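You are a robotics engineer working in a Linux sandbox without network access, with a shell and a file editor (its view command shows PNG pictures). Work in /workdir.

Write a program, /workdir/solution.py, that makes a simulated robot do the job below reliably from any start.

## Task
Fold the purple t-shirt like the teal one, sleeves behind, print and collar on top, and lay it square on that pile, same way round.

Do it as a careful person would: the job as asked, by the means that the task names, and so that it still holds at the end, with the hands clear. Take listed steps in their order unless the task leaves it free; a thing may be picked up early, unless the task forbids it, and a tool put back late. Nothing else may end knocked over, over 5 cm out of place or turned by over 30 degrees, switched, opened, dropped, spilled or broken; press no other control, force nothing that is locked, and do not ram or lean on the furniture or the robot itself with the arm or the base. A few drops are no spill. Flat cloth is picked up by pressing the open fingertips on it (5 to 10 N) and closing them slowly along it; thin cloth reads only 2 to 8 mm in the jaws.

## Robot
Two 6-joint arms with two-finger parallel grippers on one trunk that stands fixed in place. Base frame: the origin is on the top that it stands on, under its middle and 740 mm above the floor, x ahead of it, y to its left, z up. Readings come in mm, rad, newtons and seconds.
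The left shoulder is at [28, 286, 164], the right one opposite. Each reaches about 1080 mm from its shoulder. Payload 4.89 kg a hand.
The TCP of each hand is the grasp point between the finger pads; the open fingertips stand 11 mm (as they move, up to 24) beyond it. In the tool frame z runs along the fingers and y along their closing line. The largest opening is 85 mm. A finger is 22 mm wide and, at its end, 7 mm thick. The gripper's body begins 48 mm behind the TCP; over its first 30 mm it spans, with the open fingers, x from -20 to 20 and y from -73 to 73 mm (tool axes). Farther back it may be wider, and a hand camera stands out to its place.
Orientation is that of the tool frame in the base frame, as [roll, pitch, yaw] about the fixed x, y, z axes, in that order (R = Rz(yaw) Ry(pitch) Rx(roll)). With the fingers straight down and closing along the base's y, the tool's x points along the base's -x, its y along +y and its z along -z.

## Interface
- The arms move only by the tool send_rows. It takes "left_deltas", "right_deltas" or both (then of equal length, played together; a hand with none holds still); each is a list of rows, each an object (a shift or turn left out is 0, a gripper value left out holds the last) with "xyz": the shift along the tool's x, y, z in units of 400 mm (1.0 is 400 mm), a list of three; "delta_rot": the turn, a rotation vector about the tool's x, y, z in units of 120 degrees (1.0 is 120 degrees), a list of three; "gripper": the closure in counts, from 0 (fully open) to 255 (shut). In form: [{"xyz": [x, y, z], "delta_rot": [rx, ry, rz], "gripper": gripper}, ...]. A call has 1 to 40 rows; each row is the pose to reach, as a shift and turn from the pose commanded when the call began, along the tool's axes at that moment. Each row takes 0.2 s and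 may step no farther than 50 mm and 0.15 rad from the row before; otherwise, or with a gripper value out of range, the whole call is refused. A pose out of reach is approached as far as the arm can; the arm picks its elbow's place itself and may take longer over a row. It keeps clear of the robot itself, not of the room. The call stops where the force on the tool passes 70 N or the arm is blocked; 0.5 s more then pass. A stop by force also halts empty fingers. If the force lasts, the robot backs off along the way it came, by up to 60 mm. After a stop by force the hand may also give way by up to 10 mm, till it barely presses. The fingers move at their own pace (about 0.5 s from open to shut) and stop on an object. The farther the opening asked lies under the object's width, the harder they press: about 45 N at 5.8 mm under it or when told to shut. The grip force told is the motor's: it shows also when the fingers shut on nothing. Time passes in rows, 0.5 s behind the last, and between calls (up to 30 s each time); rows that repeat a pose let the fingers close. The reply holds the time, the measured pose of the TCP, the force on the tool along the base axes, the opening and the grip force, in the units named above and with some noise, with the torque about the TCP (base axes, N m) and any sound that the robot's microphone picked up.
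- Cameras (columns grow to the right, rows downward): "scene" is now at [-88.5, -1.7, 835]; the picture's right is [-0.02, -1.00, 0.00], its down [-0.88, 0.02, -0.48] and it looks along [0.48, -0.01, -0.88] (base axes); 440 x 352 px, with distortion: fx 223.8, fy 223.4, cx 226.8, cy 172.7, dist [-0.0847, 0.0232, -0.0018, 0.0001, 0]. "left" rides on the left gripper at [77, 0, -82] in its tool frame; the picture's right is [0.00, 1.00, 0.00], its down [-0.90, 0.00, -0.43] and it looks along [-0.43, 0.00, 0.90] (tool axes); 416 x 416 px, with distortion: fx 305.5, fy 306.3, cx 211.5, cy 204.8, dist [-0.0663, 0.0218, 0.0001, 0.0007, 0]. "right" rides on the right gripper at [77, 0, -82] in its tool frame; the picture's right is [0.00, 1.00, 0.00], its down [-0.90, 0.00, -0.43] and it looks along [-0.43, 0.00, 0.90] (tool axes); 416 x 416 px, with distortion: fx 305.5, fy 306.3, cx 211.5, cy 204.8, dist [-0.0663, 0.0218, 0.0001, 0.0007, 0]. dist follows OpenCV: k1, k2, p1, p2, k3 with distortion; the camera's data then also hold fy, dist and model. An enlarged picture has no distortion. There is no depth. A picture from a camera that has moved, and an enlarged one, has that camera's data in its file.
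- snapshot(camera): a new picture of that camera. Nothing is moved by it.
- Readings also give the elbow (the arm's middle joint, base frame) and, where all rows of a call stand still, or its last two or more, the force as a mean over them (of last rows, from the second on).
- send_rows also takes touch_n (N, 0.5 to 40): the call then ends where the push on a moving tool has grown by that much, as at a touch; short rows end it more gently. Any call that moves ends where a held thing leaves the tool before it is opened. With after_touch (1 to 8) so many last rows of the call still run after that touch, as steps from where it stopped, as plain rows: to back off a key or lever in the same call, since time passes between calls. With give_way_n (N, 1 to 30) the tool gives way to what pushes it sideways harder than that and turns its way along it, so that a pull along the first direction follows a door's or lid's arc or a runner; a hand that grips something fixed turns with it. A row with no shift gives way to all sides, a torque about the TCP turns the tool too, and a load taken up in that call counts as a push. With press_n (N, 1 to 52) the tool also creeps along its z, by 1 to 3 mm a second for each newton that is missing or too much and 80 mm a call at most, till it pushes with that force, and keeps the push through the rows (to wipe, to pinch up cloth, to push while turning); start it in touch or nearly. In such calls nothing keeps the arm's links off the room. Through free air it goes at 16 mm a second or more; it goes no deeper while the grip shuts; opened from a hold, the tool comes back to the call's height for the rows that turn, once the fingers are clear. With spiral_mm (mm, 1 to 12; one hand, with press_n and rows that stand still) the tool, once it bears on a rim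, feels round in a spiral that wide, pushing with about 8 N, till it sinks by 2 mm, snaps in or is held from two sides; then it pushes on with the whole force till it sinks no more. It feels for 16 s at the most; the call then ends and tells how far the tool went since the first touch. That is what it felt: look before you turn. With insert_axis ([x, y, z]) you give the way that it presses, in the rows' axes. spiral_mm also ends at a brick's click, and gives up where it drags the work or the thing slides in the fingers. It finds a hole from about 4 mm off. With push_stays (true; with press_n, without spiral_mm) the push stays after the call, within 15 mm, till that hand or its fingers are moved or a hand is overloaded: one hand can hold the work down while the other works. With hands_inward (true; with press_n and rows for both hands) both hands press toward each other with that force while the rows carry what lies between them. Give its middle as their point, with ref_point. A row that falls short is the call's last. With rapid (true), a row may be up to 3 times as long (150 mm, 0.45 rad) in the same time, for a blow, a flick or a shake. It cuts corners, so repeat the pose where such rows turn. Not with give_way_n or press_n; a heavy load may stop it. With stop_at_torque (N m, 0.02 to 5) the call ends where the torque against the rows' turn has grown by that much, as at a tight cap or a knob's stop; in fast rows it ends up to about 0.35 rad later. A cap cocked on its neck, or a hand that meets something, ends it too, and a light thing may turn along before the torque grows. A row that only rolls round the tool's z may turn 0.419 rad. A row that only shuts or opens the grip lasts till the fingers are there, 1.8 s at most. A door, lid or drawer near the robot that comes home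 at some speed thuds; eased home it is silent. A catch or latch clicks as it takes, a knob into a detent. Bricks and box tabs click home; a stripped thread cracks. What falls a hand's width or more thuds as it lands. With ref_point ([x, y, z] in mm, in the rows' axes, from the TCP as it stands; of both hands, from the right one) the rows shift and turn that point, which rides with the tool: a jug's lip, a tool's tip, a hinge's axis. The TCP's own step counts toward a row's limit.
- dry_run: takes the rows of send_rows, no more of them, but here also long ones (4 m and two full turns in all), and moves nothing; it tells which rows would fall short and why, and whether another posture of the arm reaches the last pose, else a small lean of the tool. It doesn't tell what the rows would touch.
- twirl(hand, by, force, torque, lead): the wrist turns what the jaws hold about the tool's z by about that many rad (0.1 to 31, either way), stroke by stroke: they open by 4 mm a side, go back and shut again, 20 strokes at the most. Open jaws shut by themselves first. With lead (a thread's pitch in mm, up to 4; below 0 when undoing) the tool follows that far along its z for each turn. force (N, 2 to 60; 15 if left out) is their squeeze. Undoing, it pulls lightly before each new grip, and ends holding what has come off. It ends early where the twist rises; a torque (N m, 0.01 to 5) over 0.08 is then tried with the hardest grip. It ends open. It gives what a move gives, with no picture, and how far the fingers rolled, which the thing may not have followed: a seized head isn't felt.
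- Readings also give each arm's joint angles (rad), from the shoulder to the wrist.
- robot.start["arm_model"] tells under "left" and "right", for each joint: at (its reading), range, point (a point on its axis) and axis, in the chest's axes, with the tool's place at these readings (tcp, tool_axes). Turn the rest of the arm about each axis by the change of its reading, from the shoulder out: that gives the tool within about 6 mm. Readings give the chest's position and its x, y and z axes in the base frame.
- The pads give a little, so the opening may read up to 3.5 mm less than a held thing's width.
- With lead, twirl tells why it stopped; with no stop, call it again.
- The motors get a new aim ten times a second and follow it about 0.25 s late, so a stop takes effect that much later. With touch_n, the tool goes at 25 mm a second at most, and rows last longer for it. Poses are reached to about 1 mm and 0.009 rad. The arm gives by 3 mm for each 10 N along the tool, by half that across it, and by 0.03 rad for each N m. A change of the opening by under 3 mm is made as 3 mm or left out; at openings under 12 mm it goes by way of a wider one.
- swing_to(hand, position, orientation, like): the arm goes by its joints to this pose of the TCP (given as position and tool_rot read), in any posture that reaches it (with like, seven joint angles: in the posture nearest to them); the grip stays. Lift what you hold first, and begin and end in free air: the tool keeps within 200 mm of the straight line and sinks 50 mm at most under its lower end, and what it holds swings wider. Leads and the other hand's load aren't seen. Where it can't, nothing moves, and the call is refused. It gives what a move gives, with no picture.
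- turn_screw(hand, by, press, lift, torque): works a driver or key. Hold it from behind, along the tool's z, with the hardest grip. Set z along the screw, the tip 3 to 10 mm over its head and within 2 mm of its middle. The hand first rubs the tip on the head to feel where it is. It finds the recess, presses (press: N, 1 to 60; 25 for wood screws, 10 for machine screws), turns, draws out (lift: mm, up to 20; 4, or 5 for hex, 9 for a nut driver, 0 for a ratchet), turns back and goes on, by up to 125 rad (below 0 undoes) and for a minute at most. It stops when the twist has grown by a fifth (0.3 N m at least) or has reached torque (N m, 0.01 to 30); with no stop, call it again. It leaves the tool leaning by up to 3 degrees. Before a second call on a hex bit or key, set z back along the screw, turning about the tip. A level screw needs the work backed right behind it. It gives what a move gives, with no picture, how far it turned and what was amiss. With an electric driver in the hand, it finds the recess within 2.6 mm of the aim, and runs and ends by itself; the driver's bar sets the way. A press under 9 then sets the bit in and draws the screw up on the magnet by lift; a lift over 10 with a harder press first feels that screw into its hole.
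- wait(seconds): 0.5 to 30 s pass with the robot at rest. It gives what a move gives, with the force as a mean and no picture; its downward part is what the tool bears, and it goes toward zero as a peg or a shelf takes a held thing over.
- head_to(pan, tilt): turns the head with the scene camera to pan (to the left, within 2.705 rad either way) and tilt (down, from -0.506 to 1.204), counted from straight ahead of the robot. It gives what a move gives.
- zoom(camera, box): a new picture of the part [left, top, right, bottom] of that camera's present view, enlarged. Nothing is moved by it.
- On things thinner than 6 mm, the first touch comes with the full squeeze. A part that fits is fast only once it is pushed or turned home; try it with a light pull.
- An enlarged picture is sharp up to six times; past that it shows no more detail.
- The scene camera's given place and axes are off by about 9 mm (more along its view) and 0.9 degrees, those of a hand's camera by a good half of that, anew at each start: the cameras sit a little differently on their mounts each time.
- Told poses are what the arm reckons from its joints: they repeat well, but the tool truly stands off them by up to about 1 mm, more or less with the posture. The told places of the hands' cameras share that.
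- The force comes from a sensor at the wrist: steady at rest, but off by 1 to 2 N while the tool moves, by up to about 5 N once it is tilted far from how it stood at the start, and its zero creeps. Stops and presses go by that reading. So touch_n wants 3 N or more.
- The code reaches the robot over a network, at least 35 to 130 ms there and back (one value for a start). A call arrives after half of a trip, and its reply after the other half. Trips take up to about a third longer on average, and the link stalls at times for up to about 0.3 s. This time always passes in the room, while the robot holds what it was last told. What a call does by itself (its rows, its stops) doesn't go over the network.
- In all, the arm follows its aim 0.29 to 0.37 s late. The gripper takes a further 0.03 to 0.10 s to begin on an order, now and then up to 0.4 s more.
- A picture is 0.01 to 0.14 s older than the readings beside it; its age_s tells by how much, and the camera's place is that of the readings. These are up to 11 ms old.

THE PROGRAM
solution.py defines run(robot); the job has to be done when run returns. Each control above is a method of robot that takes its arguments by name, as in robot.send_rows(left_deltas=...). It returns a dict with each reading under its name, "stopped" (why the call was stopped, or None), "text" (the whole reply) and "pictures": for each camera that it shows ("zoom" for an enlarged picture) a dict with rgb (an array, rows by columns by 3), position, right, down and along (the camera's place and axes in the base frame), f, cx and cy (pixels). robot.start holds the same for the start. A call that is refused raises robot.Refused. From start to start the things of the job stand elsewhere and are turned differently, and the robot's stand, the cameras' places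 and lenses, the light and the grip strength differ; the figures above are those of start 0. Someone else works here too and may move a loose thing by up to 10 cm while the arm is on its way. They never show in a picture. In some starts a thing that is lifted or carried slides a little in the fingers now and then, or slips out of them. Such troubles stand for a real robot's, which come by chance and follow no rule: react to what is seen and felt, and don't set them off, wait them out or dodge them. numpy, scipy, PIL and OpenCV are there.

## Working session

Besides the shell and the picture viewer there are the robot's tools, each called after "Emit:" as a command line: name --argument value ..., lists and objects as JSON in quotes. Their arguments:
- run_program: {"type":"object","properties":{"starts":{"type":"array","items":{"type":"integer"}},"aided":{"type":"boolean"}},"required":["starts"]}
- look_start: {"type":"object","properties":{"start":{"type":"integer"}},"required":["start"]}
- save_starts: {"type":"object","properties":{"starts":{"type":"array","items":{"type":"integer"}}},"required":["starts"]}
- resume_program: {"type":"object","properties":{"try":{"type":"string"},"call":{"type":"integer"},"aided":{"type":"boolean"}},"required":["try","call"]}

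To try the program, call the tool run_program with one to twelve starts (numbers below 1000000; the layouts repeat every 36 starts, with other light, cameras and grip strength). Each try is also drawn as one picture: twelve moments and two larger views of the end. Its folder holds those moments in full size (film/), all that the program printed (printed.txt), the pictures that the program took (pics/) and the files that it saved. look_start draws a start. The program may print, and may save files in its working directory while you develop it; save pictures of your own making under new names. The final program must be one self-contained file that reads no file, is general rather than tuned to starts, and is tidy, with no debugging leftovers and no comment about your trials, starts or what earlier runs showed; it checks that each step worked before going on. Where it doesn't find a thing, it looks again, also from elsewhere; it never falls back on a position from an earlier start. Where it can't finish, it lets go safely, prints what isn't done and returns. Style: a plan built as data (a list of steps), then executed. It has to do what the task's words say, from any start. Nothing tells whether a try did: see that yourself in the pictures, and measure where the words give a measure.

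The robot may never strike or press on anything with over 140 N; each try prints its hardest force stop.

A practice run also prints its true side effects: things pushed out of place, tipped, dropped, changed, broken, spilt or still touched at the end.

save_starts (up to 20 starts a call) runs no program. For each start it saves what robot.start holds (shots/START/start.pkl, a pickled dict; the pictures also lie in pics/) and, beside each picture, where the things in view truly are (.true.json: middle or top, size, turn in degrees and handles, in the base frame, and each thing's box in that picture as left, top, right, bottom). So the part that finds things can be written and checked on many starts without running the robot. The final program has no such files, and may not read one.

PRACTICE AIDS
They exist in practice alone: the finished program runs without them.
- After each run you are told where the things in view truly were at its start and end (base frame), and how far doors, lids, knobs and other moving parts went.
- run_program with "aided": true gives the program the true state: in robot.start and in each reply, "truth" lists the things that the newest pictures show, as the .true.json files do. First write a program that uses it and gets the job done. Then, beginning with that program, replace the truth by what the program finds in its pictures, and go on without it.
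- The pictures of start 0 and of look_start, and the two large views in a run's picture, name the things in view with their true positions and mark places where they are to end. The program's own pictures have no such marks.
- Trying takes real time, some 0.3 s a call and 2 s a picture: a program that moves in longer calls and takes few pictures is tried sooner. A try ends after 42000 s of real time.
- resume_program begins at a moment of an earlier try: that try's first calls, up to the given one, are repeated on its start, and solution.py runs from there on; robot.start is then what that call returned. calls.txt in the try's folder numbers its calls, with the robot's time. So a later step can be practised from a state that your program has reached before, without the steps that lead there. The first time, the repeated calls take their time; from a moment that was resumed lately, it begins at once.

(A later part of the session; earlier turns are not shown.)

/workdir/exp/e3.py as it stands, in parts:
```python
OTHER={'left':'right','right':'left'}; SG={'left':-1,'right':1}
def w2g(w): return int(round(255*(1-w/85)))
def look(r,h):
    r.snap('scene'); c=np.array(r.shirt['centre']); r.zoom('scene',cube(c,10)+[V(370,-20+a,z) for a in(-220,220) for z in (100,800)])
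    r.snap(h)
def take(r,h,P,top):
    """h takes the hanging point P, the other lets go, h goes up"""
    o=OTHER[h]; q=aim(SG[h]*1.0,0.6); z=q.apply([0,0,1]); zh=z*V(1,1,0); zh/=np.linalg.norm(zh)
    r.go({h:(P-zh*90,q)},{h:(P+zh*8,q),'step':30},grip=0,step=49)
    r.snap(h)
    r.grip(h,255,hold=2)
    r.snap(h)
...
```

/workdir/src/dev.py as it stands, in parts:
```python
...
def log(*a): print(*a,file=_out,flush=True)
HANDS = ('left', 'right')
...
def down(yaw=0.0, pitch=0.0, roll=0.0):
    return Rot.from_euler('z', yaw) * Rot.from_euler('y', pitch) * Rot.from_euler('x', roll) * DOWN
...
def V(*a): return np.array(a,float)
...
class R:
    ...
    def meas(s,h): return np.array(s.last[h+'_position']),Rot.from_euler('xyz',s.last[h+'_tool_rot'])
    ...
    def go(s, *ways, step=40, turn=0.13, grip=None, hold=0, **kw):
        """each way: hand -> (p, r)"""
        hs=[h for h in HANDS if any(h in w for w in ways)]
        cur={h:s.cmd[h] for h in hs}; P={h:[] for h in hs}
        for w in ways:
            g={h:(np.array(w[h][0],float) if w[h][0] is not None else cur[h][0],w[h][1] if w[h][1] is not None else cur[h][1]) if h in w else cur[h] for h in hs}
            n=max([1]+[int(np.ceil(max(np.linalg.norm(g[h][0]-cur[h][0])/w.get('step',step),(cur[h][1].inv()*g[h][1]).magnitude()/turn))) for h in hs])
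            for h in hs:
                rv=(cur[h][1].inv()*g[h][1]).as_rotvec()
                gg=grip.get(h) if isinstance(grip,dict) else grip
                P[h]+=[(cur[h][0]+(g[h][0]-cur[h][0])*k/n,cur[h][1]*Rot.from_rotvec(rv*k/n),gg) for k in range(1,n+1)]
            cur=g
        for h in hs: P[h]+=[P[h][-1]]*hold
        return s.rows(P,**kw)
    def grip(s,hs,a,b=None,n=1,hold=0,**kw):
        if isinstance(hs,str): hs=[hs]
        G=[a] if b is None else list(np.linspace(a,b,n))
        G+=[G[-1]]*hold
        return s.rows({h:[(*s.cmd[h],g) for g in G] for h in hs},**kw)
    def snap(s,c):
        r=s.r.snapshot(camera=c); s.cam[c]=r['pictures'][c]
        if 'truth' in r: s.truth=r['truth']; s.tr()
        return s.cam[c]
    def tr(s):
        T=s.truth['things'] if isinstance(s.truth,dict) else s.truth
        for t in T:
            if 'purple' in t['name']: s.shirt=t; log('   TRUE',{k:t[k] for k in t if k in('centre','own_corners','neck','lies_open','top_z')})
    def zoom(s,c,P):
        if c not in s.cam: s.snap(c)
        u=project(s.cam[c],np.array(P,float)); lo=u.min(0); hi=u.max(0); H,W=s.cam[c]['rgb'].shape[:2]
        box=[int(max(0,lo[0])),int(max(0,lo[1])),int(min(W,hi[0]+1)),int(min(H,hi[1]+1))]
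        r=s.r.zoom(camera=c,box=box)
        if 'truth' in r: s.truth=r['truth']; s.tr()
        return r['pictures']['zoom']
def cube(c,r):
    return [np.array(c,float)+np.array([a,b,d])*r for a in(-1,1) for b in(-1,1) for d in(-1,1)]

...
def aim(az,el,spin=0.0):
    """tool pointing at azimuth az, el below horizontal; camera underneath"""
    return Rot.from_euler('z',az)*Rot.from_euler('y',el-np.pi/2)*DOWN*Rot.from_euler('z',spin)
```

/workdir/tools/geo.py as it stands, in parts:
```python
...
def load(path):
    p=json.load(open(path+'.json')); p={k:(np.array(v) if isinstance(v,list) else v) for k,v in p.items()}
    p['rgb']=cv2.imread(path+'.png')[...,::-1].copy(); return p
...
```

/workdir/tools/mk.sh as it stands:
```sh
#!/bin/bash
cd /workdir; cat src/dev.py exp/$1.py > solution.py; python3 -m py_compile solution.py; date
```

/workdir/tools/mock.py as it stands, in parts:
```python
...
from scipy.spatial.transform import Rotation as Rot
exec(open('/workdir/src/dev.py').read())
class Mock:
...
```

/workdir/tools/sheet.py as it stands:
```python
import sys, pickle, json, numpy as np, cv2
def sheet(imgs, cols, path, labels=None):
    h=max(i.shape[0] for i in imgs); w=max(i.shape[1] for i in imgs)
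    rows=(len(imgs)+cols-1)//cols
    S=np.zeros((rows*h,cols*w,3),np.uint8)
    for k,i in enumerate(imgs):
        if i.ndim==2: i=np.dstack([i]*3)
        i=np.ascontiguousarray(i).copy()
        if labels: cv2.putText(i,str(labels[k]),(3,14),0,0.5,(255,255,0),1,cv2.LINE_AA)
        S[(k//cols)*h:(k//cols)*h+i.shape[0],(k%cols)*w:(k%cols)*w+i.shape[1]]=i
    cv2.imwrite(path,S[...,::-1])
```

Emit:
run_program --starts '[0,1,8,11,10,22,23,24]' --aided true

```text
start 0: the program ran to its end; ended at 54 s after 35 calls; force stops 0; side effects: purple tee is still touched; picture: runs/008_start0/film.png
truly, at the start (base frame, mm): purple t-shirt middle [348.0, -59.0, 24.0], its own corners (two of the hem, then the upper outer ends) [[372.0, -40.0, 1.0], [347.0, -38.0, 1.0], [313.0, -101.0, 1.0], [328.0, 21.0, 7.0]], the middle of its top edge [373.0, -114.0, 10.0], 23% lying open; folded teal t-shirt middle [256.0, 260.0, 31.0], turned 77.0 degrees; folded yellow t-shirt middle [257.0, 259.0, 10.0], turned 75.0 degrees
truly, at the end (base frame, mm): purple t-shirt middle [391.0, 27.0, 569.0], its own corners (two of the hem, then the upper outer ends) [[374.0, -109.0, 583.0], [379.0, 96.0, 599.0], [365.0, 96.0, 437.0], [360.0, -158.0, 599.0]], the middle of its top edge [344.0, 78.0, 567.0], 18% lying open
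lowest 2
lowest 0
lowest 2

start 1: the program ran to its end; ended at 43 s after 25 calls; force stops 0; side effects: purple tee is still touched; picture: runs/008_start1/film.png
truly, at the start (base frame, mm): purple t-shirt middle [293.0, -31.0, 24.0], its own corners (two of the hem, then the upper outer ends) [[324.0, -30.0, 1.0], [304.0, -14.0, 1.0], [241.0, -45.0, 1.0], [324.0, 45.0, 7.0]], the middle of its top edge [282.0, -91.0, 10.0], 24% lying open; folded teal t-shirt middle [305.0, 244.0, 31.0], turned 109.0 degrees; folded yellow t-shirt middle [307.0, 238.0, 10.0], turned 106.0 degrees
truly, at the end (base frame, mm): purple t-shirt middle [391.0, -35.0, 567.0], its own corners (two of the hem, then the upper outer ends) [[376.0, 97.0, 574.0], [369.0, -112.0, 591.0], [353.0, -180.0, 415.0], [369.0, 113.0, 584.0]], the middle of its top edge [367.0, -62.0, 555.0], 18% lying open
lowest 0
lowest 2

start 8: the program ran to its end; ended at 31 s after 22 calls; force stops 0; side effects: purple tee is still touched; picture: runs/008_start8/film.png
truly, at the start (base frame, mm): purple t-shirt middle [359.0, -54.0, 24.0], its own corners (two of the hem, then the upper outer ends) [[388.0, -47.0, 1.0], [366.0, -35.0, 1.0], [310.0, -78.0, 1.0], [373.0, 27.0, 7.0]], the middle of its top edge [359.0, -115.0, 10.0], 23% lying open; folded teal t-shirt middle [283.0, 285.0, 31.0], turned 70.0 degrees
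truly, at the end (base frame, mm): purple t-shirt middle [391.0, -44.0, 522.0], its own corners (two of the hem, then the upper outer ends) [[328.0, 3.0, 501.0], [389.0, -36.0, 769.0], [440.0, 14.0, 477.0], [362.0, -117.0, 303.0]], the middle of its top edge [391.0, -20.0, 380.0], 13% lying open
lowest 1
lowest 3
MISSED

start 11: the program ran to its end; ended at 37 s after 25 calls; force stops 0; side effects: purple tee is still touched; picture: runs/008_start11/film.png
truly, at the start (base frame, mm): purple t-shirt middle [295.0, -89.0, 24.0], its own corners (two of the hem, then the upper outer ends) [[325.0, -85.0, 1.0], [304.0, -71.0, 1.0], [244.0, -108.0, 1.0], [318.0, -10.0, 7.0]], the middle of its top edge [289.0, -150.0, 10.0], 24% lying open; folded teal t-shirt middle [265.0, 300.0, 31.0], turned 70.0 degrees; folded yellow t-shirt middle [267.0, 293.0, 10.0], turned 67.0 degrees
truly, at the end (base frame, mm): purple t-shirt middle [377.0, -95.0, 553.0], its own corners (two of the hem, then the upper outer ends) [[371.0, 109.0, 590.0], [394.0, -112.0, 607.0], [345.0, -66.0, 412.0], [430.0, -100.0, 513.0]], the middle of its top edge [382.0, -120.0, 416.0], 13% lying open
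lowest 0
lowest 2

start 10: the program ran to its end; ended at 68 s after 35 calls; force stops 0; side effects: purple tee is still touched; picture: runs/008_start10/film.png
truly, at the start (base frame, mm): purple t-shirt middle [338.0, -99.0, 24.0], its own corners (two of the hem, then the upper outer ends) [[369.0, -98.0, 1.0], [349.0, -82.0, 1.0], [286.0, -113.0, 1.0], [370.0, -23.0, 7.0]], the middle of its top edge [327.0, -159.0, 10.0], 23% lying open; folded teal t-shirt middle [286.0, 277.0, 31.0], turned 112.0 degrees; folded yellow t-shirt middle [288.0, 273.0, 10.0], turned 109.0 degrees
truly, at the end (base frame, mm): purple t-shirt middle [372.0, 17.0, 580.0], its own corners (two of the hem, then the upper outer ends) [[372.0, -113.0, 571.0], [415.0, 91.0, 597.0], [381.0, 59.0, 442.0], [351.0, -168.0, 589.0]], the middle of its top edge [349.0, 8.0, 475.0], 15% lying open
lowest 2
lowest 0
lowest 2

start 22: the program ran to its end; ended at 37 s after 25 calls; force stops 0; side effects: purple tee is still touched; picture: runs/008_start22/film.png
truly, at the start (base frame, mm): purple t-shirt middle [340.0, -122.0, 24.0], its own corners (two of the hem, then the upper outer ends) [[371.0, -122.0, 1.0], [352.0, -105.0, 1.0], [287.0, -132.0, 1.0], [376.0, -47.0, 7.0]], the middle of its top edge [325.0, -181.0, 10.0], 23% lying open; folded teal t-shirt middle [285.0, 262.0, 31.0], turned 77.0 degrees; folded yellow t-shirt middle [287.0, 261.0, 10.0], turned 75.0 degrees
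truly, at the end (base frame, mm): purple t-shirt middle [392.0, -49.0, 572.0], its own corners (two of the hem, then the upper outer ends) [[381.0, 89.0, 577.0], [373.0, -125.0, 601.0], [336.0, -111.0, 400.0], [387.0, 77.0, 586.0]], the middle of its top edge [374.0, -141.0, 613.0], 17% lying open
lowest 0
lowest 2

start 23: the program ran to its end; ended at 32 s after 22 calls; force stops 0; side effects: purple tee is still touched; picture: runs/008_start23/film.png
truly, at the start (base frame, mm): purple t-shirt middle [366.0, -104.0, 24.0], its own corners (two of the hem, then the upper outer ends) [[395.0, -94.0, 1.0], [372.0, -84.0, 1.0], [320.0, -132.0, 1.0], [374.0, -22.0, 7.0]], the middle of its top edge [372.0, -165.0, 10.0], 24% lying open; folded teal t-shirt middle [273.0, 276.0, 31.0], turned 104.0 degrees; folded yellow t-shirt middle [274.0, 267.0, 10.0], turned 101.0 degrees
truly, at the end (base frame, mm): purple t-shirt middle [397.0, -32.0, 518.0], its own corners (two of the hem, then the upper outer ends) [[345.0, 40.0, 514.0], [389.0, -44.0, 764.0], [425.0, -14.0, 467.0], [362.0, -109.0, 301.0]], the middle of its top edge [436.0, 21.0, 372.0], 12% lying open
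lowest 1
lowest 3
MISSED

start 24: the program ran to its end; ended at 44 s after 25 calls; force stops 0; side effects: purple tee is still touched; picture: runs/008_start24/film.png
truly, at the start (base frame, mm): purple t-shirt middle [387.0, -93.0, 24.0], its own corners (two of the hem, then the upper outer ends) [[416.0, -81.0, 1.0], [392.0, -72.0, 1.0], [342.0, -122.0, 1.0], [392.0, -10.0, 7.0]], the middle of its top edge [395.0, -153.0, 10.0], 23% lying open; folded teal t-shirt middle [307.0, 328.0, 31.0], turned 100.0 degrees; folded yellow t-shirt middle [307.0, 319.0, 10.0], turned 97.0 degrees
truly, at the end (base frame, mm): purple t-shirt middle [370.0, -95.0, 555.0], its own corners (two of the hem, then the upper outer ends) [[370.0, 107.0, 575.0], [427.0, -114.0, 556.0], [386.0, -124.0, 370.0], [349.0, -112.0, 450.0]], the middle of its top edge [369.0, -143.0, 456.0], 14% lying open
lowest 0
lowest 2
```

```bash
cd /workdir; for d in runs/008*; do echo $d; grep rows $d/log.txt | tail -1 | cut -c1-100; done; cut -c1-230 runs/008_start0/log.txt | uniq
```

```text
runs/008_start0
rows 7 t 53.5 real 483 stop None l [370.0, 109.8, 600.2] F[4.3, -0.2, -3.2] w7.5 g7.9 r [368.4, -147
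runs/008_start1
rows 7 t 42.3 real 490 stop None l [369.8, 109.0, 599.4] F[-1.2, -4.8, -2.2] w5.5 g3.6 r [372.1, -15
runs/008_start10
rows 7 t 67.5 real 626 stop None l [370.8, 109.3, 599.8] F[1.9, -2.4, -0.3] w7.6 g16.0 r [369.5, -14
runs/008_start11
rows 7 t 37.0 real 404 stop None l [369.8, 108.6, 598.9] F[3.9, -8.5, -0.2] w4.0 g7.8 r [371.5, -147
runs/008_start22
rows 7 t 37.3 real 442 stop None l [369.7, 109.1, 598.5] F[0.9, -7.0, -0.4] w3.6 g40.7 r [367.2, -14
runs/008_start23
rows 3 t 32.0 real 275 stop None r [327.0, 6.9, 509.2] F[-0.8, -0.1, -2.6] w0.0 g32.8
runs/008_start24
rows 7 t 43.6 real 517 stop None l [370.1, 108.8, 598.7] F[-0.4, -3.9, -0.2] w3.6 g26.4 r [369.9, -1
runs/008_start8
rows 3 t 31.0 real 263 stop None r [312.4, -21.0, 506.4] F[-0.2, 0.3, 1.3] w0.0 g17.3
   TRUE {'centre': [348.0, -59.0, 24.0], 'top_z': 68.0, 'own_corners': [[372.0, -40.0, 1.0], [347.0, -38.0, 1.0], [313.0, -101.0, 1.0], [328.0, 21.0, 7.0]], 'lies_open': 0.23, 'neck': [373.0, -114.0, 10.0]}
rows 15 t 5.2 real 6 stop None l [440.4, 130.8, 330.1] F[4.9, 0.9, -2.3] w85.2 g0.1 r [367.3, 41.9, 30.2] F[-0.4, -0.2, -0.6] w45.3 g0.1
   TRUE {'centre': [348.0, -59.0, 23.0], 'top_z': 68.0, 'own_corners': [[372.0, -40.0, 1.0], [347.0, -38.0, 1.0], [313.0, -101.0, 1.0], [328.0, 21.0, 7.0]], 'lies_open': 0.23, 'neck': [373.0, -114.0, 10.0]}
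rows 6 t 8.4 real 43 stop None r [368.6, 42.5, 26.9] F[1.4, -0.3, 6.6] w3.3 g26.8
rows 18 t 12.7 real 88 stop None r [369.0, -17.0, 776.6] F[2.0, 0.2, -2.5] w2.7 g44.9
   TRUE {'centre': [382.0, 3.0, 523.0], 'top_z': 779.0, 'own_corners': [[337.0, -66.0, 480.0], [456.0, 21.0, 322.0], [337.0, 27.0, 319.0], [378.0, 31.0, 734.0]], 'lies_open': 0.11, 'neck': [385.0, -36.0, 514.0]}
   TRUE {'centre': [383.0, 5.0, 523.0], 'top_z': 779.0, 'own_corners': [[332.0, -60.0, 480.0], [458.0, 19.0, 322.0], [342.0, 34.0, 319.0], [378.0, 32.0, 734.0]], 'lies_open': 0.11, 'neck': [382.0, -34.0, 514.0]}
   TRUE {'centre': [384.0, 7.0, 523.0], 'top_z': 779.0, 'own_corners': [[325.0, -52.0, 480.0], [460.0, 16.0, 322.0], [349.0, 43.0, 319.0], [379.0, 32.0, 734.0]], 'lies_open': 0.11, 'neck': [378.0, -31.0, 513.0]}
rows 7 t 15.0 real 108 stop None l [353.1, 36.4, 341.8] F[4.4, 0.5, -2.6] w85.2 g0.1
   TRUE {'centre': [381.0, 2.0, 522.0], 'top_z': 779.0, 'own_corners': [[318.0, -42.0, 480.0], [456.0, 7.0, 321.0], [344.0, 32.0, 318.0], [380.0, 31.0, 734.0]], 'lies_open': 0.11, 'neck': [375.0, -34.0, 513.0]}
rows 3 t 21.2 real 157 stop None l [353.1, 36.5, 341.7] F[4.2, 0.7, -2.4] w3.6 g18.5
   TRUE {'centre': [382.0, 2.0, 522.0], 'top_z': 779.0, 'own_corners': [[324.0, -51.0, 480.0], [458.0, 24.0, 323.0], [360.0, 26.0, 315.0], [380.0, 31.0, 734.0]], 'lies_open': 0.1, 'neck': [380.0, -35.0, 513.0]}
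rows 3 t 22.6 real 175 stop None l [348.2, 92.8, 441.2] F[4.9, -0.1, -2.9] w3.6 g18.4 r [368.7, -117.0, 677.1] F[1.9, -0.4, -2.0] w2.7 g44.7
rows 2 t 24.2 real 196 stop None r [368.7, -117.1, 677.1] F[1.9, -0.2, -1.3] w84.9 g0.1
rows 12 t 27.3 real 228 stop None l [370.0, -19.1, 780.1] F[4.1, 0.7, -3.6] w3.6 g18.5 r [448.5, -198.5, 397.5] F[2.2, -0.6, -1.3] w84.9 g0.1
   TRUE {'centre': [376.0, -52.0, 588.0], 'top_z': 808.0, 'own_corners': [[380.0, -31.0, 365.0], [408.0, 17.0, 534.0], [377.0, -30.0, 754.0], [346.0, -100.0, 382.0]], 'lies_open': 0.12, 'neck': [329.0, 28.0, 608.0]}
   TRUE {'centre': [375.0, -52.0, 588.0], 'top_z': 808.0, 'own_corners': [[377.0, -30.0, 365.0], [408.0, 18.0, 535.0], [377.0, -30.0, 754.0], [344.0, -99.0, 382.0]], 'lies_open': 0.11, 'neck': [329.0, 28.0, 608.0]}
   TRUE {'centre': [375.0, -51.0, 588.0], 'top_z': 808.0, 'own_corners': [[375.0, -27.0, 366.0], [407.0, 19.0, 535.0], [377.0, -30.0, 754.0], [343.0, -98.0, 382.0]], 'lies_open': 0.12, 'neck': [331.0, 29.0, 608.0]}
rows 8 t 29.8 real 255 stop None r [378.1, -18.4, 384.7] F[2.4, -0.2, -1.7] w85.2 g0.0
   TRUE {'centre': [382.0, -33.0, 588.0], 'top_z': 808.0, 'own_corners': [[382.0, 4.0, 369.0], [405.0, 36.0, 540.0], [377.0, -29.0, 754.0], [380.0, -36.0, 381.0]], 'lies_open': 0.1, 'neck': [329.0, 35.0, 611.0]}
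rows 3 t 36.0 real 309 stop None r [378.2, -18.5, 384.4] F[2.3, -0.3, -1.7] w2.4 g9.4
   TRUE {'centre': [381.0, -31.0, 588.0], 'top_z': 808.0, 'own_corners': [[392.0, 20.0, 368.0], [416.0, 29.0, 539.0], [377.0, -29.0, 754.0], [370.0, -29.0, 385.0]], 'lies_open': 0.1, 'neck': [327.0, 32.0, 610.0]}
rows 3 t 37.4 real 325 stop None l [369.4, 80.2, 680.0] F[4.1, 1.6, -3.2] w3.6 g18.4 r [373.2, -75.5, 484.4] F[2.5, -0.6, -1.8] w2.4 g9.3
rows 2 t 39.0 real 341 stop None l [369.5, 80.3, 679.7] F[4.1, 1.3, -2.5] w85.2 g0.0
rows 13 t 42.3 real 370 stop None l [449.9, 200.3, 399.9] F[5.9, 0.5, -2.2] w85.2 g0.1 r [368.4, -16.7, 776.4] F[2.0, -0.8, -3.0] w2.4 g8.5
   TRUE {'centre': [377.0, 10.0, 593.0], 'top_z': 809.0, 'own_corners': [[377.0, 0.0, 747.0], [367.0, -28.0, 509.0], [339.0, 25.0, 349.0], [360.0, -28.0, 777.0]], 'lies_open': 0.11, 'neck': [320.0, -58.0, 588.0]}
   TRUE {'centre': [377.0, 8.0, 593.0], 'top_z': 809.0, 'own_corners': [[377.0, 0.0, 747.0], [365.0, -31.0, 509.0], [337.0, 19.0, 349.0], [360.0, -28.0, 777.0]], 'lies_open': 0.11, 'neck': [322.0, -60.0, 588.0]}
   TRUE {'centre': [377.0, 6.0, 593.0], 'top_z': 809.0, 'own_corners': [[378.0, 0.0, 747.0], [364.0, -33.0, 510.0], [337.0, 15.0, 349.0], [360.0, -28.0, 777.0]], 'lies_open': 0.11, 'neck': [323.0, -62.0, 588.0]}
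rows 9 t 45.0 real 390 stop None l [368.3, -39.3, 518.7] F[4.6, 0.7, -2.7] w85.2 g0.0
   TRUE {'centre': [396.0, -19.0, 594.0], 'top_z': 809.0, 'own_corners': [[376.0, -1.0, 747.0], [354.0, -61.0, 516.0], [382.0, -24.0, 349.0], [360.0, -28.0, 777.0]], 'lies_open': 0.1, 'neck': [317.0, -69.0, 591.0]}
rows 3 t 51.2 real 458 stop None l [368.2, -39.6, 518.5] F[4.4, 1.2, -2.6] w7.5 g8.1
   TRUE {'centre': [391.0, -30.0, 595.0], 'top_z': 809.0, 'own_corners': [[373.0, -2.0, 747.0], [377.0, -54.0, 517.0], [378.0, -45.0, 354.0], [360.0, -28.0, 777.0]], 'lies_open': 0.08, 'neck': [355.0, -78.0, 590.0]}
rows 7 t 53.5 real 483 stop None l [370.0, 109.8, 600.2] F[4.3, -0.2, -3.2] w7.5 g7.9 r [368.4, -147.4, 597.7] F[2.5, 0.2, -1.6] w2.4 g8.7
   TRUE {'centre': [391.0, 27.0, 569.0], 'top_z': 640.0, 'own_corners': [[374.0, -109.0, 583.0], [379.0, 96.0, 599.0], [366.0, 99.0, 437.0], [360.0, -158.0, 599.0]], 'lies_open': 0.18, 'neck': [343.0, 78.0, 568.0]}
   TRUE {'centre': [391.0, 27.0, 569.0], 'top_z': 640.0, 'own_corners': [[374.0, -109.0, 583.0], [379.0, 96.0, 599.0], [365.0, 97.0, 437.0], [360.0, -158.0, 599.0]], 'lies_open': 0.18, 'neck': [344.0, 78.0, 567.0]}
```

```bash
cd /workdir; python3 - <<'E'
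import sys,glob; sys.path.insert(0,'tools')
from sheet import *
I=[];L=[]
for d in sorted(glob.glob('runs/008*')):
    for f in sorted(glob.glob(d+'/pics/*zoom.png')):
        im=cv2.imread(f)[...,::-1]; h,w=im.shape[:2]; im=im[:,max(0,w//2-110):w//2+110]
        I.append(im);L.append(d[9:]+' '+f[-12:-9])
sheet(I,9,'view/a.png',L)
E
```

```text
(no output)
```

View /workdir/view/a.png

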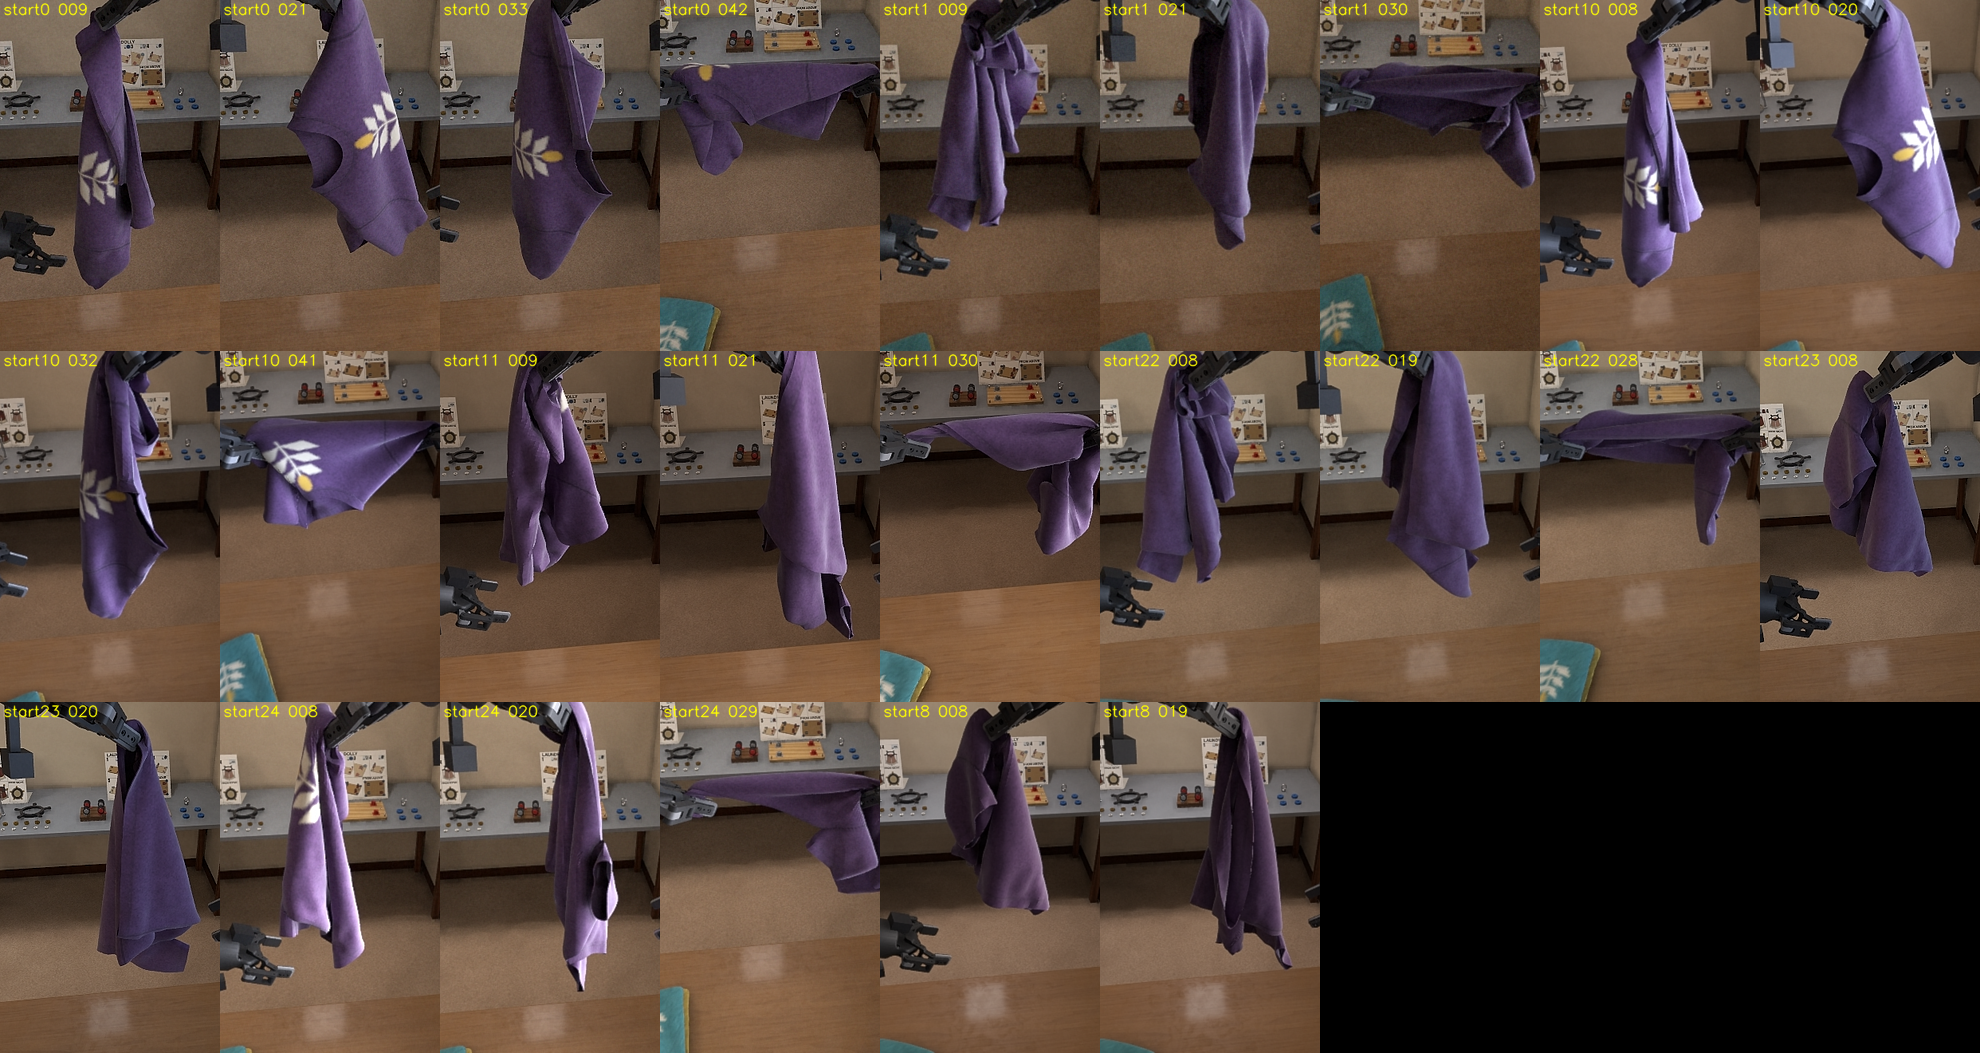

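```bash
cd /workdir; python3 - <<'E'
s=open('src/dev.py').read()
s=s.replace("""        G+=[G[-1]]*hold
""","""        G+=[None]*hold
""")
s=s.replace("""                gg=grip.get(h) if isinstance(grip,dict) else grip
""","""                gg=w.get('grip',grip); gg=gg.get(h) if isinstance(gg,dict) else gg
""")
s=s.replace("P[h]+=[P[h][-1]]*hold","P[h]+=[P[h][-1][:2]+(None,)]*hold")
s=s.replace("s.cam[c]=r['pictures'][c]\n        if 'truth' in r: s.truth=r['truth']; s.tr()","s.cam[c]=r['pictures'][c]\n        if 'truth' in r: s.truth=r['truth']; s.tr()\n        s.keep(c,s.cam[c])")
s=s.replace("        return r['pictures']['zoom']","        s.keep('z'+c,r['pictures']['zoom'])\n        return r['pictures']['zoom']\n    def keep(s,c,p):\n        import pickle\n        s.kept=getattr(s,'kept',[])+[dict(cam=c,tag=getattr(s,'tag',''),pic=p,truth=getattr(s,'shirt',None),cmd={h:s.meas(h) for h in HANDS},t=s.last['clock'])]\n        pickle.dump(s.kept,open('kept.pkl','wb'))")
s=s.replace("log('   TRUE',{k:t[k] for k in t if k in('centre','own_corners','neck','lies_open','top_z')})","log('   TRUE',np.array(t['own_corners']).astype(int).tolist(),'neck',t['neck'],t['lies_open'])")
s+='''
OTHER={'left':'right','right':'left'}; SG={'left':-1,'right':1}
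def w2g(w): return int(round(255*(1-w/85)))
def campose(target, dist, az, el, flip=False):
    a=V(np.cos(az)*np.cos(el),np.sin(az)*np.cos(el),-np.sin(el))
    dn=V(np.cos(az)*np.sin(el),np.sin(az)*np.sin(el),np.cos(el))*(-1 if flip else 1)
    C=np.c_[np.cross(dn,a),dn,a]
    T=np.c_[V(0,1,0),V(-0.9036,0,-0.4284),V(-0.4284,0,0.9036)]
    Rm=Rot.from_matrix(C@T.T)
    return np.array(target)-a*dist-Rm.apply(V(77,0,-82)),Rm
'''
open('src/dev.py','w').write(s)
E
cat > exp/e4.py <<'E'
def run(robot):
    r=R(robot); r.truth=robot.start['truth']; r.tr()
    c=np.array(r.shirt['centre']); n=np.array(r.shirt['neck'])-c
    th=np.arctan2(n[1],n[0])-np.arctan2(-55,25); T=Rot.from_euler('z',th)
    k=[348,359,340,387,420,369,430,366,370,410,338,295].index(int(c[0]))
    P,yaw=[(V(368,42,0),1.57),(V(368,48,0),0.2),(V(345,38,0),0.2),(V(385,50,0),0.2),(V(345,36,0),1.57),(V(383,46,0),1.0)][k%6]
    P=c*V(1,1,0)+T.apply(P-V(348,-59,0)); yaw+=th
    robot.head_to(pan=-0.1,tilt=0.75)
    H=V(380,-60,660)
    r.go({'right':(P+V(0,0,100),down(yaw)),'left':(V(480,230,330),aim(-1.7,0.6))},{'right':(P+V(0,0,27),None),'step':35},grip={'right':w2g(45),'left':0},step=49)
    r.snap('right')
    r.grip('right',w2g(45),255,4,press_n=7)
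    r.go({'right':(P+V(0,0,200),None)},{'right':(H,aim(1.4,1.0))},step=49,hold=3)
    r.tag='hang'
    r.snap('scene'); r.zoom('scene',[H+V(0,a,z) for a in(-220,220) for z in (0,-560)]); r.snap('left')
    r.zoom('scene',cube(H-V(0,0,440),110))
    C=np.array(r.shirt['own_corners']); G=C[2]+V(0,0,18)
    if G[2]<100: G=H-V(0,0,450)
    away=(C[2]-C[1])*V(1,1,0); print('tips',C[1]-H,C[2]-H,'w',r.last['right_width'])
    az=-1.57+(0.0 if abs(away[0])>50 or away[1]>0 else np.sign(-away[0])*0.5)
    q=aim(az,0.55); zh=V(np.cos(az),np.sin(az),0)
    r.go({'left':(G-zh*100,q)},step=49)
    r.snap('left'); C=np.array(r.shirt['own_corners'])
    if C[2,2]>100: G=C[2]+V(0,0,18)
    r.go({'left':(G+zh*5,q)},step=35)
    r.snap('left')
    r.grip('left',255)
    r.snap('left')
    D=np.linalg.norm(r.cmd['left'][0]-r.cmd['right'][0]); print('D',D,'w',r.last['left_width'])
    if r.last['left_width']<1: return
    D-=10
    M=V(330,-40,450); u=V(0,1,0)
    ways=[]
    for a in np.linspace(0,1,4)[1:]:
        ang=(1-a)*np.pi/2; d=V(0,np.cos(ang),-np.sin(ang))*D/2*(0.9 if a<1 else 1); m=(1-a)*(H-V(0,0,D/2))+a*M
        ways.append({'left':(m+d,aim(az+(-1.57-az)*a,0.55+a*0.85)),'right':(m-d,aim(1.4+0.17*a,1.0+0.4*a))})
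    r.go(*ways,step=49,hold=3)
    r.tag='spread'
    r.snap('scene'); r.zoom('scene',[M+V(0,a,z) for a in(-300,300) for z in (50,-450)])
    def both(x,y,z,**k): return dict(left=(V(x,y+D/2,z),None),right=(V(x,y-D/2,z),None),**k)
    if k<6: r.go(both(190,-20,400),both(190,-30,340),both(330,-80,170),both(480,-110,50),both(520,-110,32,step=25),step=40)
    else: r.go(both(170,-20,400),both(170,-30,320),both(400,-90,230),both(520,-110,32),step=45)
    r.tag='laid'
    robot.head_to(pan=-0.2,tilt=1.1)
    r.snap('scene')
    r.grip(HANDS,w2g(40))
    r.go({h:(r.cmd[h][0]+V(0,-SG[h]*40,90),None) for h in HANDS},{'left':(V(560,300,330),down(-1.2)),'right':(V(520,-450,330),down(1.2))},step=49)
    r.tag='flat'
    r.snap('scene'); r.zoom('scene',[V(x,y,0) for x in(60,620) for y in (-420,200)])
    r.go({'right':campose(V(340,-110,0),640,0.6,1.5)},step=49); r.snap('right')
E
tools/mk.sh e4; python3 tools/mock.py 0 8 22 24 25 20 14 23 4 9 10 11 | grep -v '^tips\|^D '
```

```text
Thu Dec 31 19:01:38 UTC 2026
```

Emit:
run_program --starts '[0,8,22,24,25,20,14,23,4,9,10,11]' --aided true

```text
start 0: the program ran to its end; ended at 40 s after 27 calls; force stops 0; side effects: none; picture: runs/009_start0/film.png
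truly, at the start (base frame, mm): purple t-shirt middle [348.0, -59.0, 24.0], its own corners (two of the hem, then the upper outer ends) [[372.0, -40.0, 1.0], [347.0, -38.0, 1.0], [313.0, -101.0, 1.0], [328.0, 21.0, 7.0]], the middle of its top edge [373.0, -114.0, 10.0], 23% lying open; folded teal t-shirt middle [256.0, 260.0, 31.0], turned 77.0 degrees; folded yellow t-shirt middle [257.0, 259.0, 10.0], turned 75.0 degrees
truly, at the end (base frame, mm): purple t-shirt middle [450.0, -115.0, 6.0], its own corners (two of the hem, then the upper outer ends) [[261.0, -227.0, 2.0], [289.0, 52.0, 8.0], [519.0, 113.0, 1.0], [483.0, -303.0, 20.0]], the middle of its top edge [417.0, -117.0, 6.0], 67% lying open; folded teal t-shirt middle [256.0, 260.0, 31.0], turned 77.0 degrees; folded yellow t-shirt middle [257.0, 259.0, 10.0], turned 75.0 degrees
tips [ -12.   72. -468.] [ -27.  -42. -464.] w 4.5
D 450.75556105140316 w 2.4

start 8: the program ran to its end; ended at 34 s after 27 calls; force stops 0; side effects: none; picture: runs/009_start8/film.png
truly, at the start (base frame, mm): purple t-shirt middle [359.0, -54.0, 24.0], its own corners (two of the hem, then the upper outer ends) [[388.0, -47.0, 1.0], [366.0, -35.0, 1.0], [310.0, -78.0, 1.0], [373.0, 27.0, 7.0]], the middle of its top edge [359.0, -115.0, 10.0], 23% lying open; folded teal t-shirt middle [283.0, 285.0, 31.0], turned 70.0 degrees
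truly, at the end (base frame, mm): purple t-shirt middle [431.0, -124.0, 6.0], its own corners (two of the hem, then the upper outer ends) [[254.0, -276.0, 5.0], [228.0, 14.0, 13.0], [511.0, 121.0, 17.0], [474.0, -354.0, 10.0]], the middle of its top edge [429.0, -103.0, 6.0], 71% lying open; folded teal t-shirt middle [283.0, 285.0, 31.0], turned 70.0 degrees; folded yellow t-shirt middle [284.0, 278.0, 10.0], turned 67.0 degrees
tips [  28.  -16. -443.] [  47.   69. -449.] w 3.2
D 438.4533165414469 w 2.8

start 22: the program ran to its end; ended at 39 s after 27 calls; force stops 0; side effects: none; picture: runs/009_start22/film.png
truly, at the start (base frame, mm): purple t-shirt middle [340.0, -122.0, 24.0], its own corners (two of the hem, then the upper outer ends) [[371.0, -122.0, 1.0], [352.0, -105.0, 1.0], [287.0, -132.0, 1.0], [376.0, -47.0, 7.0]], the middle of its top edge [325.0, -181.0, 10.0], 23% lying open; folded teal t-shirt middle [285.0, 262.0, 31.0], turned 77.0 degrees; folded yellow t-shirt middle [287.0, 261.0, 10.0], turned 75.0 degrees
truly, at the end (base frame, mm): purple t-shirt middle [447.0, -86.0, 7.0], its own corners (two of the hem, then the upper outer ends) [[240.0, -179.0, 2.0], [315.0, 112.0, 12.0], [515.0, 111.0, 1.0], [502.0, -347.0, 6.0]], the middle of its top edge [416.0, -103.0, 7.0], 66% lying open; folded teal t-shirt middle [285.0, 262.0, 31.0], turned 77.0 degrees; folded yellow t-shirt middle [287.0, 261.0, 10.0], turned 75.0 degrees
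tips [  41.   87. -471.] [ -27.    8. -466.] w 3.6
D 449.058643817454 w 2.4

start 24: the program ran to its end; ended at 42 s after 27 calls; force stops 0; side effects: none; picture: runs/009_start24/film.png
truly, at the start (base frame, mm): purple t-shirt middle [387.0, -93.0, 24.0], its own corners (two of the hem, then the upper outer ends) [[416.0, -81.0, 1.0], [392.0, -72.0, 1.0], [342.0, -122.0, 1.0], [392.0, -10.0, 7.0]], the middle of its top edge [395.0, -153.0, 10.0], 23% lying open; folded teal t-shirt middle [307.0, 328.0, 31.0], turned 100.0 degrees; folded yellow t-shirt middle [307.0, 319.0, 10.0], turned 97.0 degrees
truly, at the end (base frame, mm): purple t-shirt middle [431.0, -129.0, 6.0], its own corners (two of the hem, then the upper outer ends) [[250.0, -295.0, 7.0], [223.0, 3.0, 12.0], [520.0, 119.0, 12.0], [469.0, -354.0, 11.0]], the middle of its top edge [435.0, -101.0, 6.0], 72% lying open; folded teal t-shirt middle [307.0, 328.0, 31.0], turned 100.0 degrees; folded yellow t-shirt middle [307.0, 319.0, 10.0], turned 97.0 degrees
tips [  28.  -19. -432.] [  49.   70. -438.] w 4.4
D 428.02028751301333 w 2.9

start 25: the program ran to its end; ended at 40 s after 27 calls; force stops 0; side effects: none; picture: runs/009_start25/film.png
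truly, at the start (base frame, mm): purple t-shirt middle [420.0, -76.0, 24.0], its own corners (two of the hem, then the upper outer ends) [[444.0, -57.0, 1.0], [419.0, -55.0, 1.0], [384.0, -117.0, 1.0], [401.0, 5.0, 7.0]], the middle of its top edge [444.0, -131.0, 10.0], 24% lying open; folded teal t-shirt middle [299.0, 276.0, 31.0], turned 82.0 degrees; folded yellow t-shirt middle [301.0, 279.0, 10.0], turned 80.0 degrees
truly, at the end (base frame, mm): purple t-shirt middle [512.0, -98.0, 12.0], its own corners (two of the hem, then the upper outer ends) [[400.0, -62.0, 2.0], [515.0, 93.0, 10.0], [536.0, 103.0, 3.0], [515.0, -342.0, 17.0]], the middle of its top edge [466.0, -130.0, 6.0], 34% lying open; folded teal t-shirt middle [299.0, 276.0, 31.0], turned 82.0 degrees; folded yellow t-shirt middle [301.0, 279.0, 10.0], turned 80.0 degrees
tips [ -22.   40. -493.] [  49.  -25. -474.] w 4.0
D 461.1443066082582 w 6.3

start 20: the program ran to its end; ended at 40 s after 27 calls; force stops 0; side effects: none; picture: runs/009_start20/film.png
truly, at the start (base frame, mm): purple t-shirt middle [369.0, -79.0, 24.0], its own corners (two of the hem, then the upper outer ends) [[398.0, -67.0, 1.0], [374.0, -58.0, 1.0], [324.0, -109.0, 1.0], [373.0, 4.0, 7.0]], the middle of its top edge [378.0, -139.0, 10.0], 23% lying open; folded teal t-shirt middle [421.0, 305.0, 31.0], turned 89.0 degrees; folded yellow t-shirt middle [423.0, 304.0, 10.0], turned 86.0 degrees
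truly, at the end (base frame, mm): purple t-shirt middle [455.0, -122.0, 6.0], its own corners (two of the hem, then the upper outer ends) [[273.0, -239.0, 2.0], [295.0, 47.0, 10.0], [521.0, 108.0, 1.0], [452.0, -334.0, 19.0]], the middle of its top edge [421.0, -114.0, 6.0], 66% lying open; folded teal t-shirt middle [421.0, 305.0, 31.0], turned 89.0 degrees; folded yellow t-shirt middle [423.0, 304.0, 10.0], turned 86.0 degrees
tips [  78.   24. -444.] [ -42.   66. -451.] w 4.7
D 438.0475518997518 w 2.3

start 14: the program ran to its end; ended at 37 s after 27 calls; force stops 0; side effects: purple tee is still touched; picture: runs/009_start14/film.png
truly, at the start (base frame, mm): purple t-shirt middle [430.0, -115.0, 24.0], its own corners (two of the hem, then the upper outer ends) [[459.0, -103.0, 1.0], [435.0, -94.0, 1.0], [385.0, -144.0, 1.0], [436.0, -32.0, 7.0]], the middle of its top edge [438.0, -175.0, 10.0], 23% lying open; folded teal t-shirt middle [314.0, 315.0, 31.0], turned 70.0 degrees; folded yellow t-shirt middle [316.0, 308.0, 10.0], turned 68.0 degrees
truly, at the end (base frame, mm): purple t-shirt middle [560.0, 270.0, 146.0], its own corners (two of the hem, then the upper outer ends) [[505.0, 233.0, 2.0], [630.0, 347.0, 114.0], [529.0, 314.0, 292.0], [578.0, 154.0, 1.0]], the middle of its top edge [518.0, 265.0, 119.0], 13% lying open; folded teal t-shirt middle [314.0, 315.0, 31.0], turned 70.0 degrees; folded yellow t-shirt middle [316.0, 308.0, 10.0], turned 68.0 degrees
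tips [  19.   99. -463.] [ -40.  -11. -464.] w 3.2
D 447.66708250933397 w 14.0

start 23: the program ran to its end; ended at 42 s after 27 calls; force stops 0; side effects: none; picture: runs/009_start23/film.png
truly, at the start (base frame, mm): purple t-shirt middle [366.0, -104.0, 24.0], its own corners (two of the hem, then the upper outer ends) [[395.0, -94.0, 1.0], [372.0, -84.0, 1.0], [320.0, -132.0, 1.0], [374.0, -22.0, 7.0]], the middle of its top edge [372.0, -165.0, 10.0], 24% lying open; folded teal t-shirt middle [273.0, 276.0, 31.0], turned 104.0 degrees; folded yellow t-shirt middle [274.0, 267.0, 10.0], turned 101.0 degrees
truly, at the end (base frame, mm): purple t-shirt middle [465.0, -101.0, 7.0], its own corners (two of the hem, then the upper outer ends) [[274.0, -228.0, 5.0], [294.0, 65.0, 10.0], [534.0, 126.0, 17.0], [474.0, -337.0, 6.0]], the middle of its top edge [450.0, -92.0, 9.0], 68% lying open; folded teal t-shirt middle [273.0, 276.0, 31.0], turned 104.0 degrees; folded yellow t-shirt middle [274.0, 267.0, 10.0], turned 101.0 degrees
tips [  47.    2. -446.] [  11.   76. -449.] w 3.5
D 437.169322065059 w 3.2

start 4: the program ran to its end; ended at 43 s after 27 calls; force stops 0; side effects: none; picture: runs/009_start4/film.png
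truly, at the start (base frame, mm): purple t-shirt middle [370.0, -100.0, 24.0], its own corners (two of the hem, then the upper outer ends) [[397.0, -85.0, 1.0], [373.0, -79.0, 1.0], [329.0, -134.0, 1.0], [365.0, -17.0, 7.0]], the middle of its top edge [386.0, -158.0, 10.0], 24% lying open; folded teal t-shirt middle [259.0, 283.0, 31.0], turned 76.0 degrees
truly, at the end (base frame, mm): purple t-shirt middle [490.0, -70.0, 15.0], its own corners (two of the hem, then the upper outer ends) [[423.0, -43.0, 2.0], [501.0, 81.0, 3.0], [511.0, 107.0, 1.0], [500.0, -347.0, 8.0]], the middle of its top edge [454.0, -96.0, 12.0], 34% lying open; folded teal t-shirt middle [259.0, 283.0, 31.0], turned 76.0 degrees; folded yellow t-shirt middle [261.0, 281.0, 10.0], turned 73.0 degrees
tips [  67.  100. -471.] [ -10.    1. -464.] w 2.9
D 446.7614497296821 w 4.4

start 9: the program ran to its end; ended at 40 s after 27 calls; force stops 0; side effects: none; picture: runs/009_start9/film.png
truly, at the start (base frame, mm): purple t-shirt middle [410.0, -144.0, 24.0], its own corners (two of the hem, then the upper outer ends) [[438.0, -132.0, 1.0], [414.0, -124.0, 1.0], [365.0, -175.0, 1.0], [412.0, -61.0, 7.0]], the middle of its top edge [420.0, -204.0, 10.0], 23% lying open
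truly, at the end (base frame, mm): purple t-shirt middle [457.0, -118.0, 8.0], its own corners (two of the hem, then the upper outer ends) [[272.0, -262.0, 3.0], [278.0, 35.0, 11.0], [530.0, 118.0, 16.0], [466.0, -347.0, 6.0]], the middle of its top edge [471.0, -95.0, 6.0], 68% lying open; folded teal t-shirt middle [240.0, 256.0, 31.0], turned 79.0 degrees
tips [  28.   -9. -434.] [  28.   77. -442.] w 4.3
D 430.7856069274069 w 2.4

start 10: the program ran to its end; ended at 40 s after 27 calls; force stops 0; side effects: none; picture: runs/009_start10/film.png
truly, at the start (base frame, mm): purple t-shirt middle [338.0, -99.0, 24.0], its own corners (two of the hem, then the upper outer ends) [[369.0, -98.0, 1.0], [349.0, -82.0, 1.0], [286.0, -113.0, 1.0], [370.0, -23.0, 7.0]], the middle of its top edge [327.0, -159.0, 10.0], 23% lying open; folded teal t-shirt middle [286.0, 277.0, 31.0], turned 112.0 degrees; folded yellow t-shirt middle [288.0, 273.0, 10.0], turned 109.0 degrees
truly, at the end (base frame, mm): purple t-shirt middle [514.0, -171.0, 15.0], its own corners (two of the hem, then the upper outer ends) [[537.0, -274.0, 37.0], [565.0, -147.0, 9.0], [530.0, 95.0, 5.0], [538.0, -358.0, 13.0]], the middle of its top edge [465.0, -138.0, 6.0], 31% lying open; folded teal t-shirt middle [286.0, 277.0, 31.0], turned 112.0 degrees; folded yellow t-shirt middle [288.0, 273.0, 10.0], turned 109.0 degrees
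tips [  73.   39. -236.] [   7.   11. -467.] w 3.2
D 449.0724127477846 w 2.4

start 11: the program ran to its end; ended at 35 s after 27 calls; force stops 0; side effects: none; picture: runs/009_start11/film.png
truly, at the start (base frame, mm): purple t-shirt middle [295.0, -89.0, 24.0], its own corners (two of the hem, then the upper outer ends) [[325.0, -85.0, 1.0], [304.0, -71.0, 1.0], [244.0, -108.0, 1.0], [318.0, -10.0, 7.0]], the middle of its top edge [289.0, -150.0, 10.0], 24% lying open; folded teal t-shirt middle [265.0, 300.0, 31.0], turned 70.0 degrees; folded yellow t-shirt middle [267.0, 293.0, 10.0], turned 67.0 degrees
truly, at the end (base frame, mm): purple t-shirt middle [443.0, -138.0, 8.0], its own corners (two of the hem, then the upper outer ends) [[266.0, -279.0, 3.0], [263.0, 12.0, 10.0], [513.0, 98.0, 11.0], [455.0, -338.0, 17.0]], the middle of its top edge [431.0, -122.0, 10.0], 65% lying open; folded teal t-shirt middle [265.0, 300.0, 31.0], turned 70.0 degrees; folded yellow t-shirt middle [267.0, 293.0, 10.0], turned 67.0 degrees
tips [  66.   43. -443.] [ -58.   56. -448.] w 3.1
D 436.58868699134393 w 2.1
```

```bash
cd /workdir; cat > tools/kept.py <<'E'
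import sys,glob,pickle,re; sys.path.insert(0,'/workdir/tools')
from sheet import *
def runs(pre):
    R=sorted(glob.glob('/workdir/runs/*'))
    if pre=='last': pre=R[-1].split('/')[-1][:3]
    return sorted(glob.glob(f'/workdir/runs/{pre}_*'),key=lambda d:int(re.findall(r'start(\d+)',d)[0]))
if __name__=='__main__':
    sel=[x.split(':') for x in sys.argv[2].split(',')]; cols=int(sys.argv[3]); sc=float(sys.argv[4]) if len(sys.argv)>4 else 1
    I=[];L=[]
    for d in runs(sys.argv[1]):
        K=pickle.load(open(d+'/kept.pkl','rb'))
        for s in sel:
            M=[k for k in K if k['tag']==s[0] and k['cam']==s[1]]
            if len(s)>2: M=M[int(s[2]):][:1]
            for k in M: I.append(cv2.resize(k['pic']['rgb'],None,fx=sc,fy=sc,interpolation=cv2.INTER_AREA)); L.append(d.split('start')[1]+' '+s[0])
    sheet(I,cols,'/workdir/view/a.png',L)
E
python3 tools/kept.py last spread:zscene,flat:zscene 6 0.72
```

```text
(no output)
```

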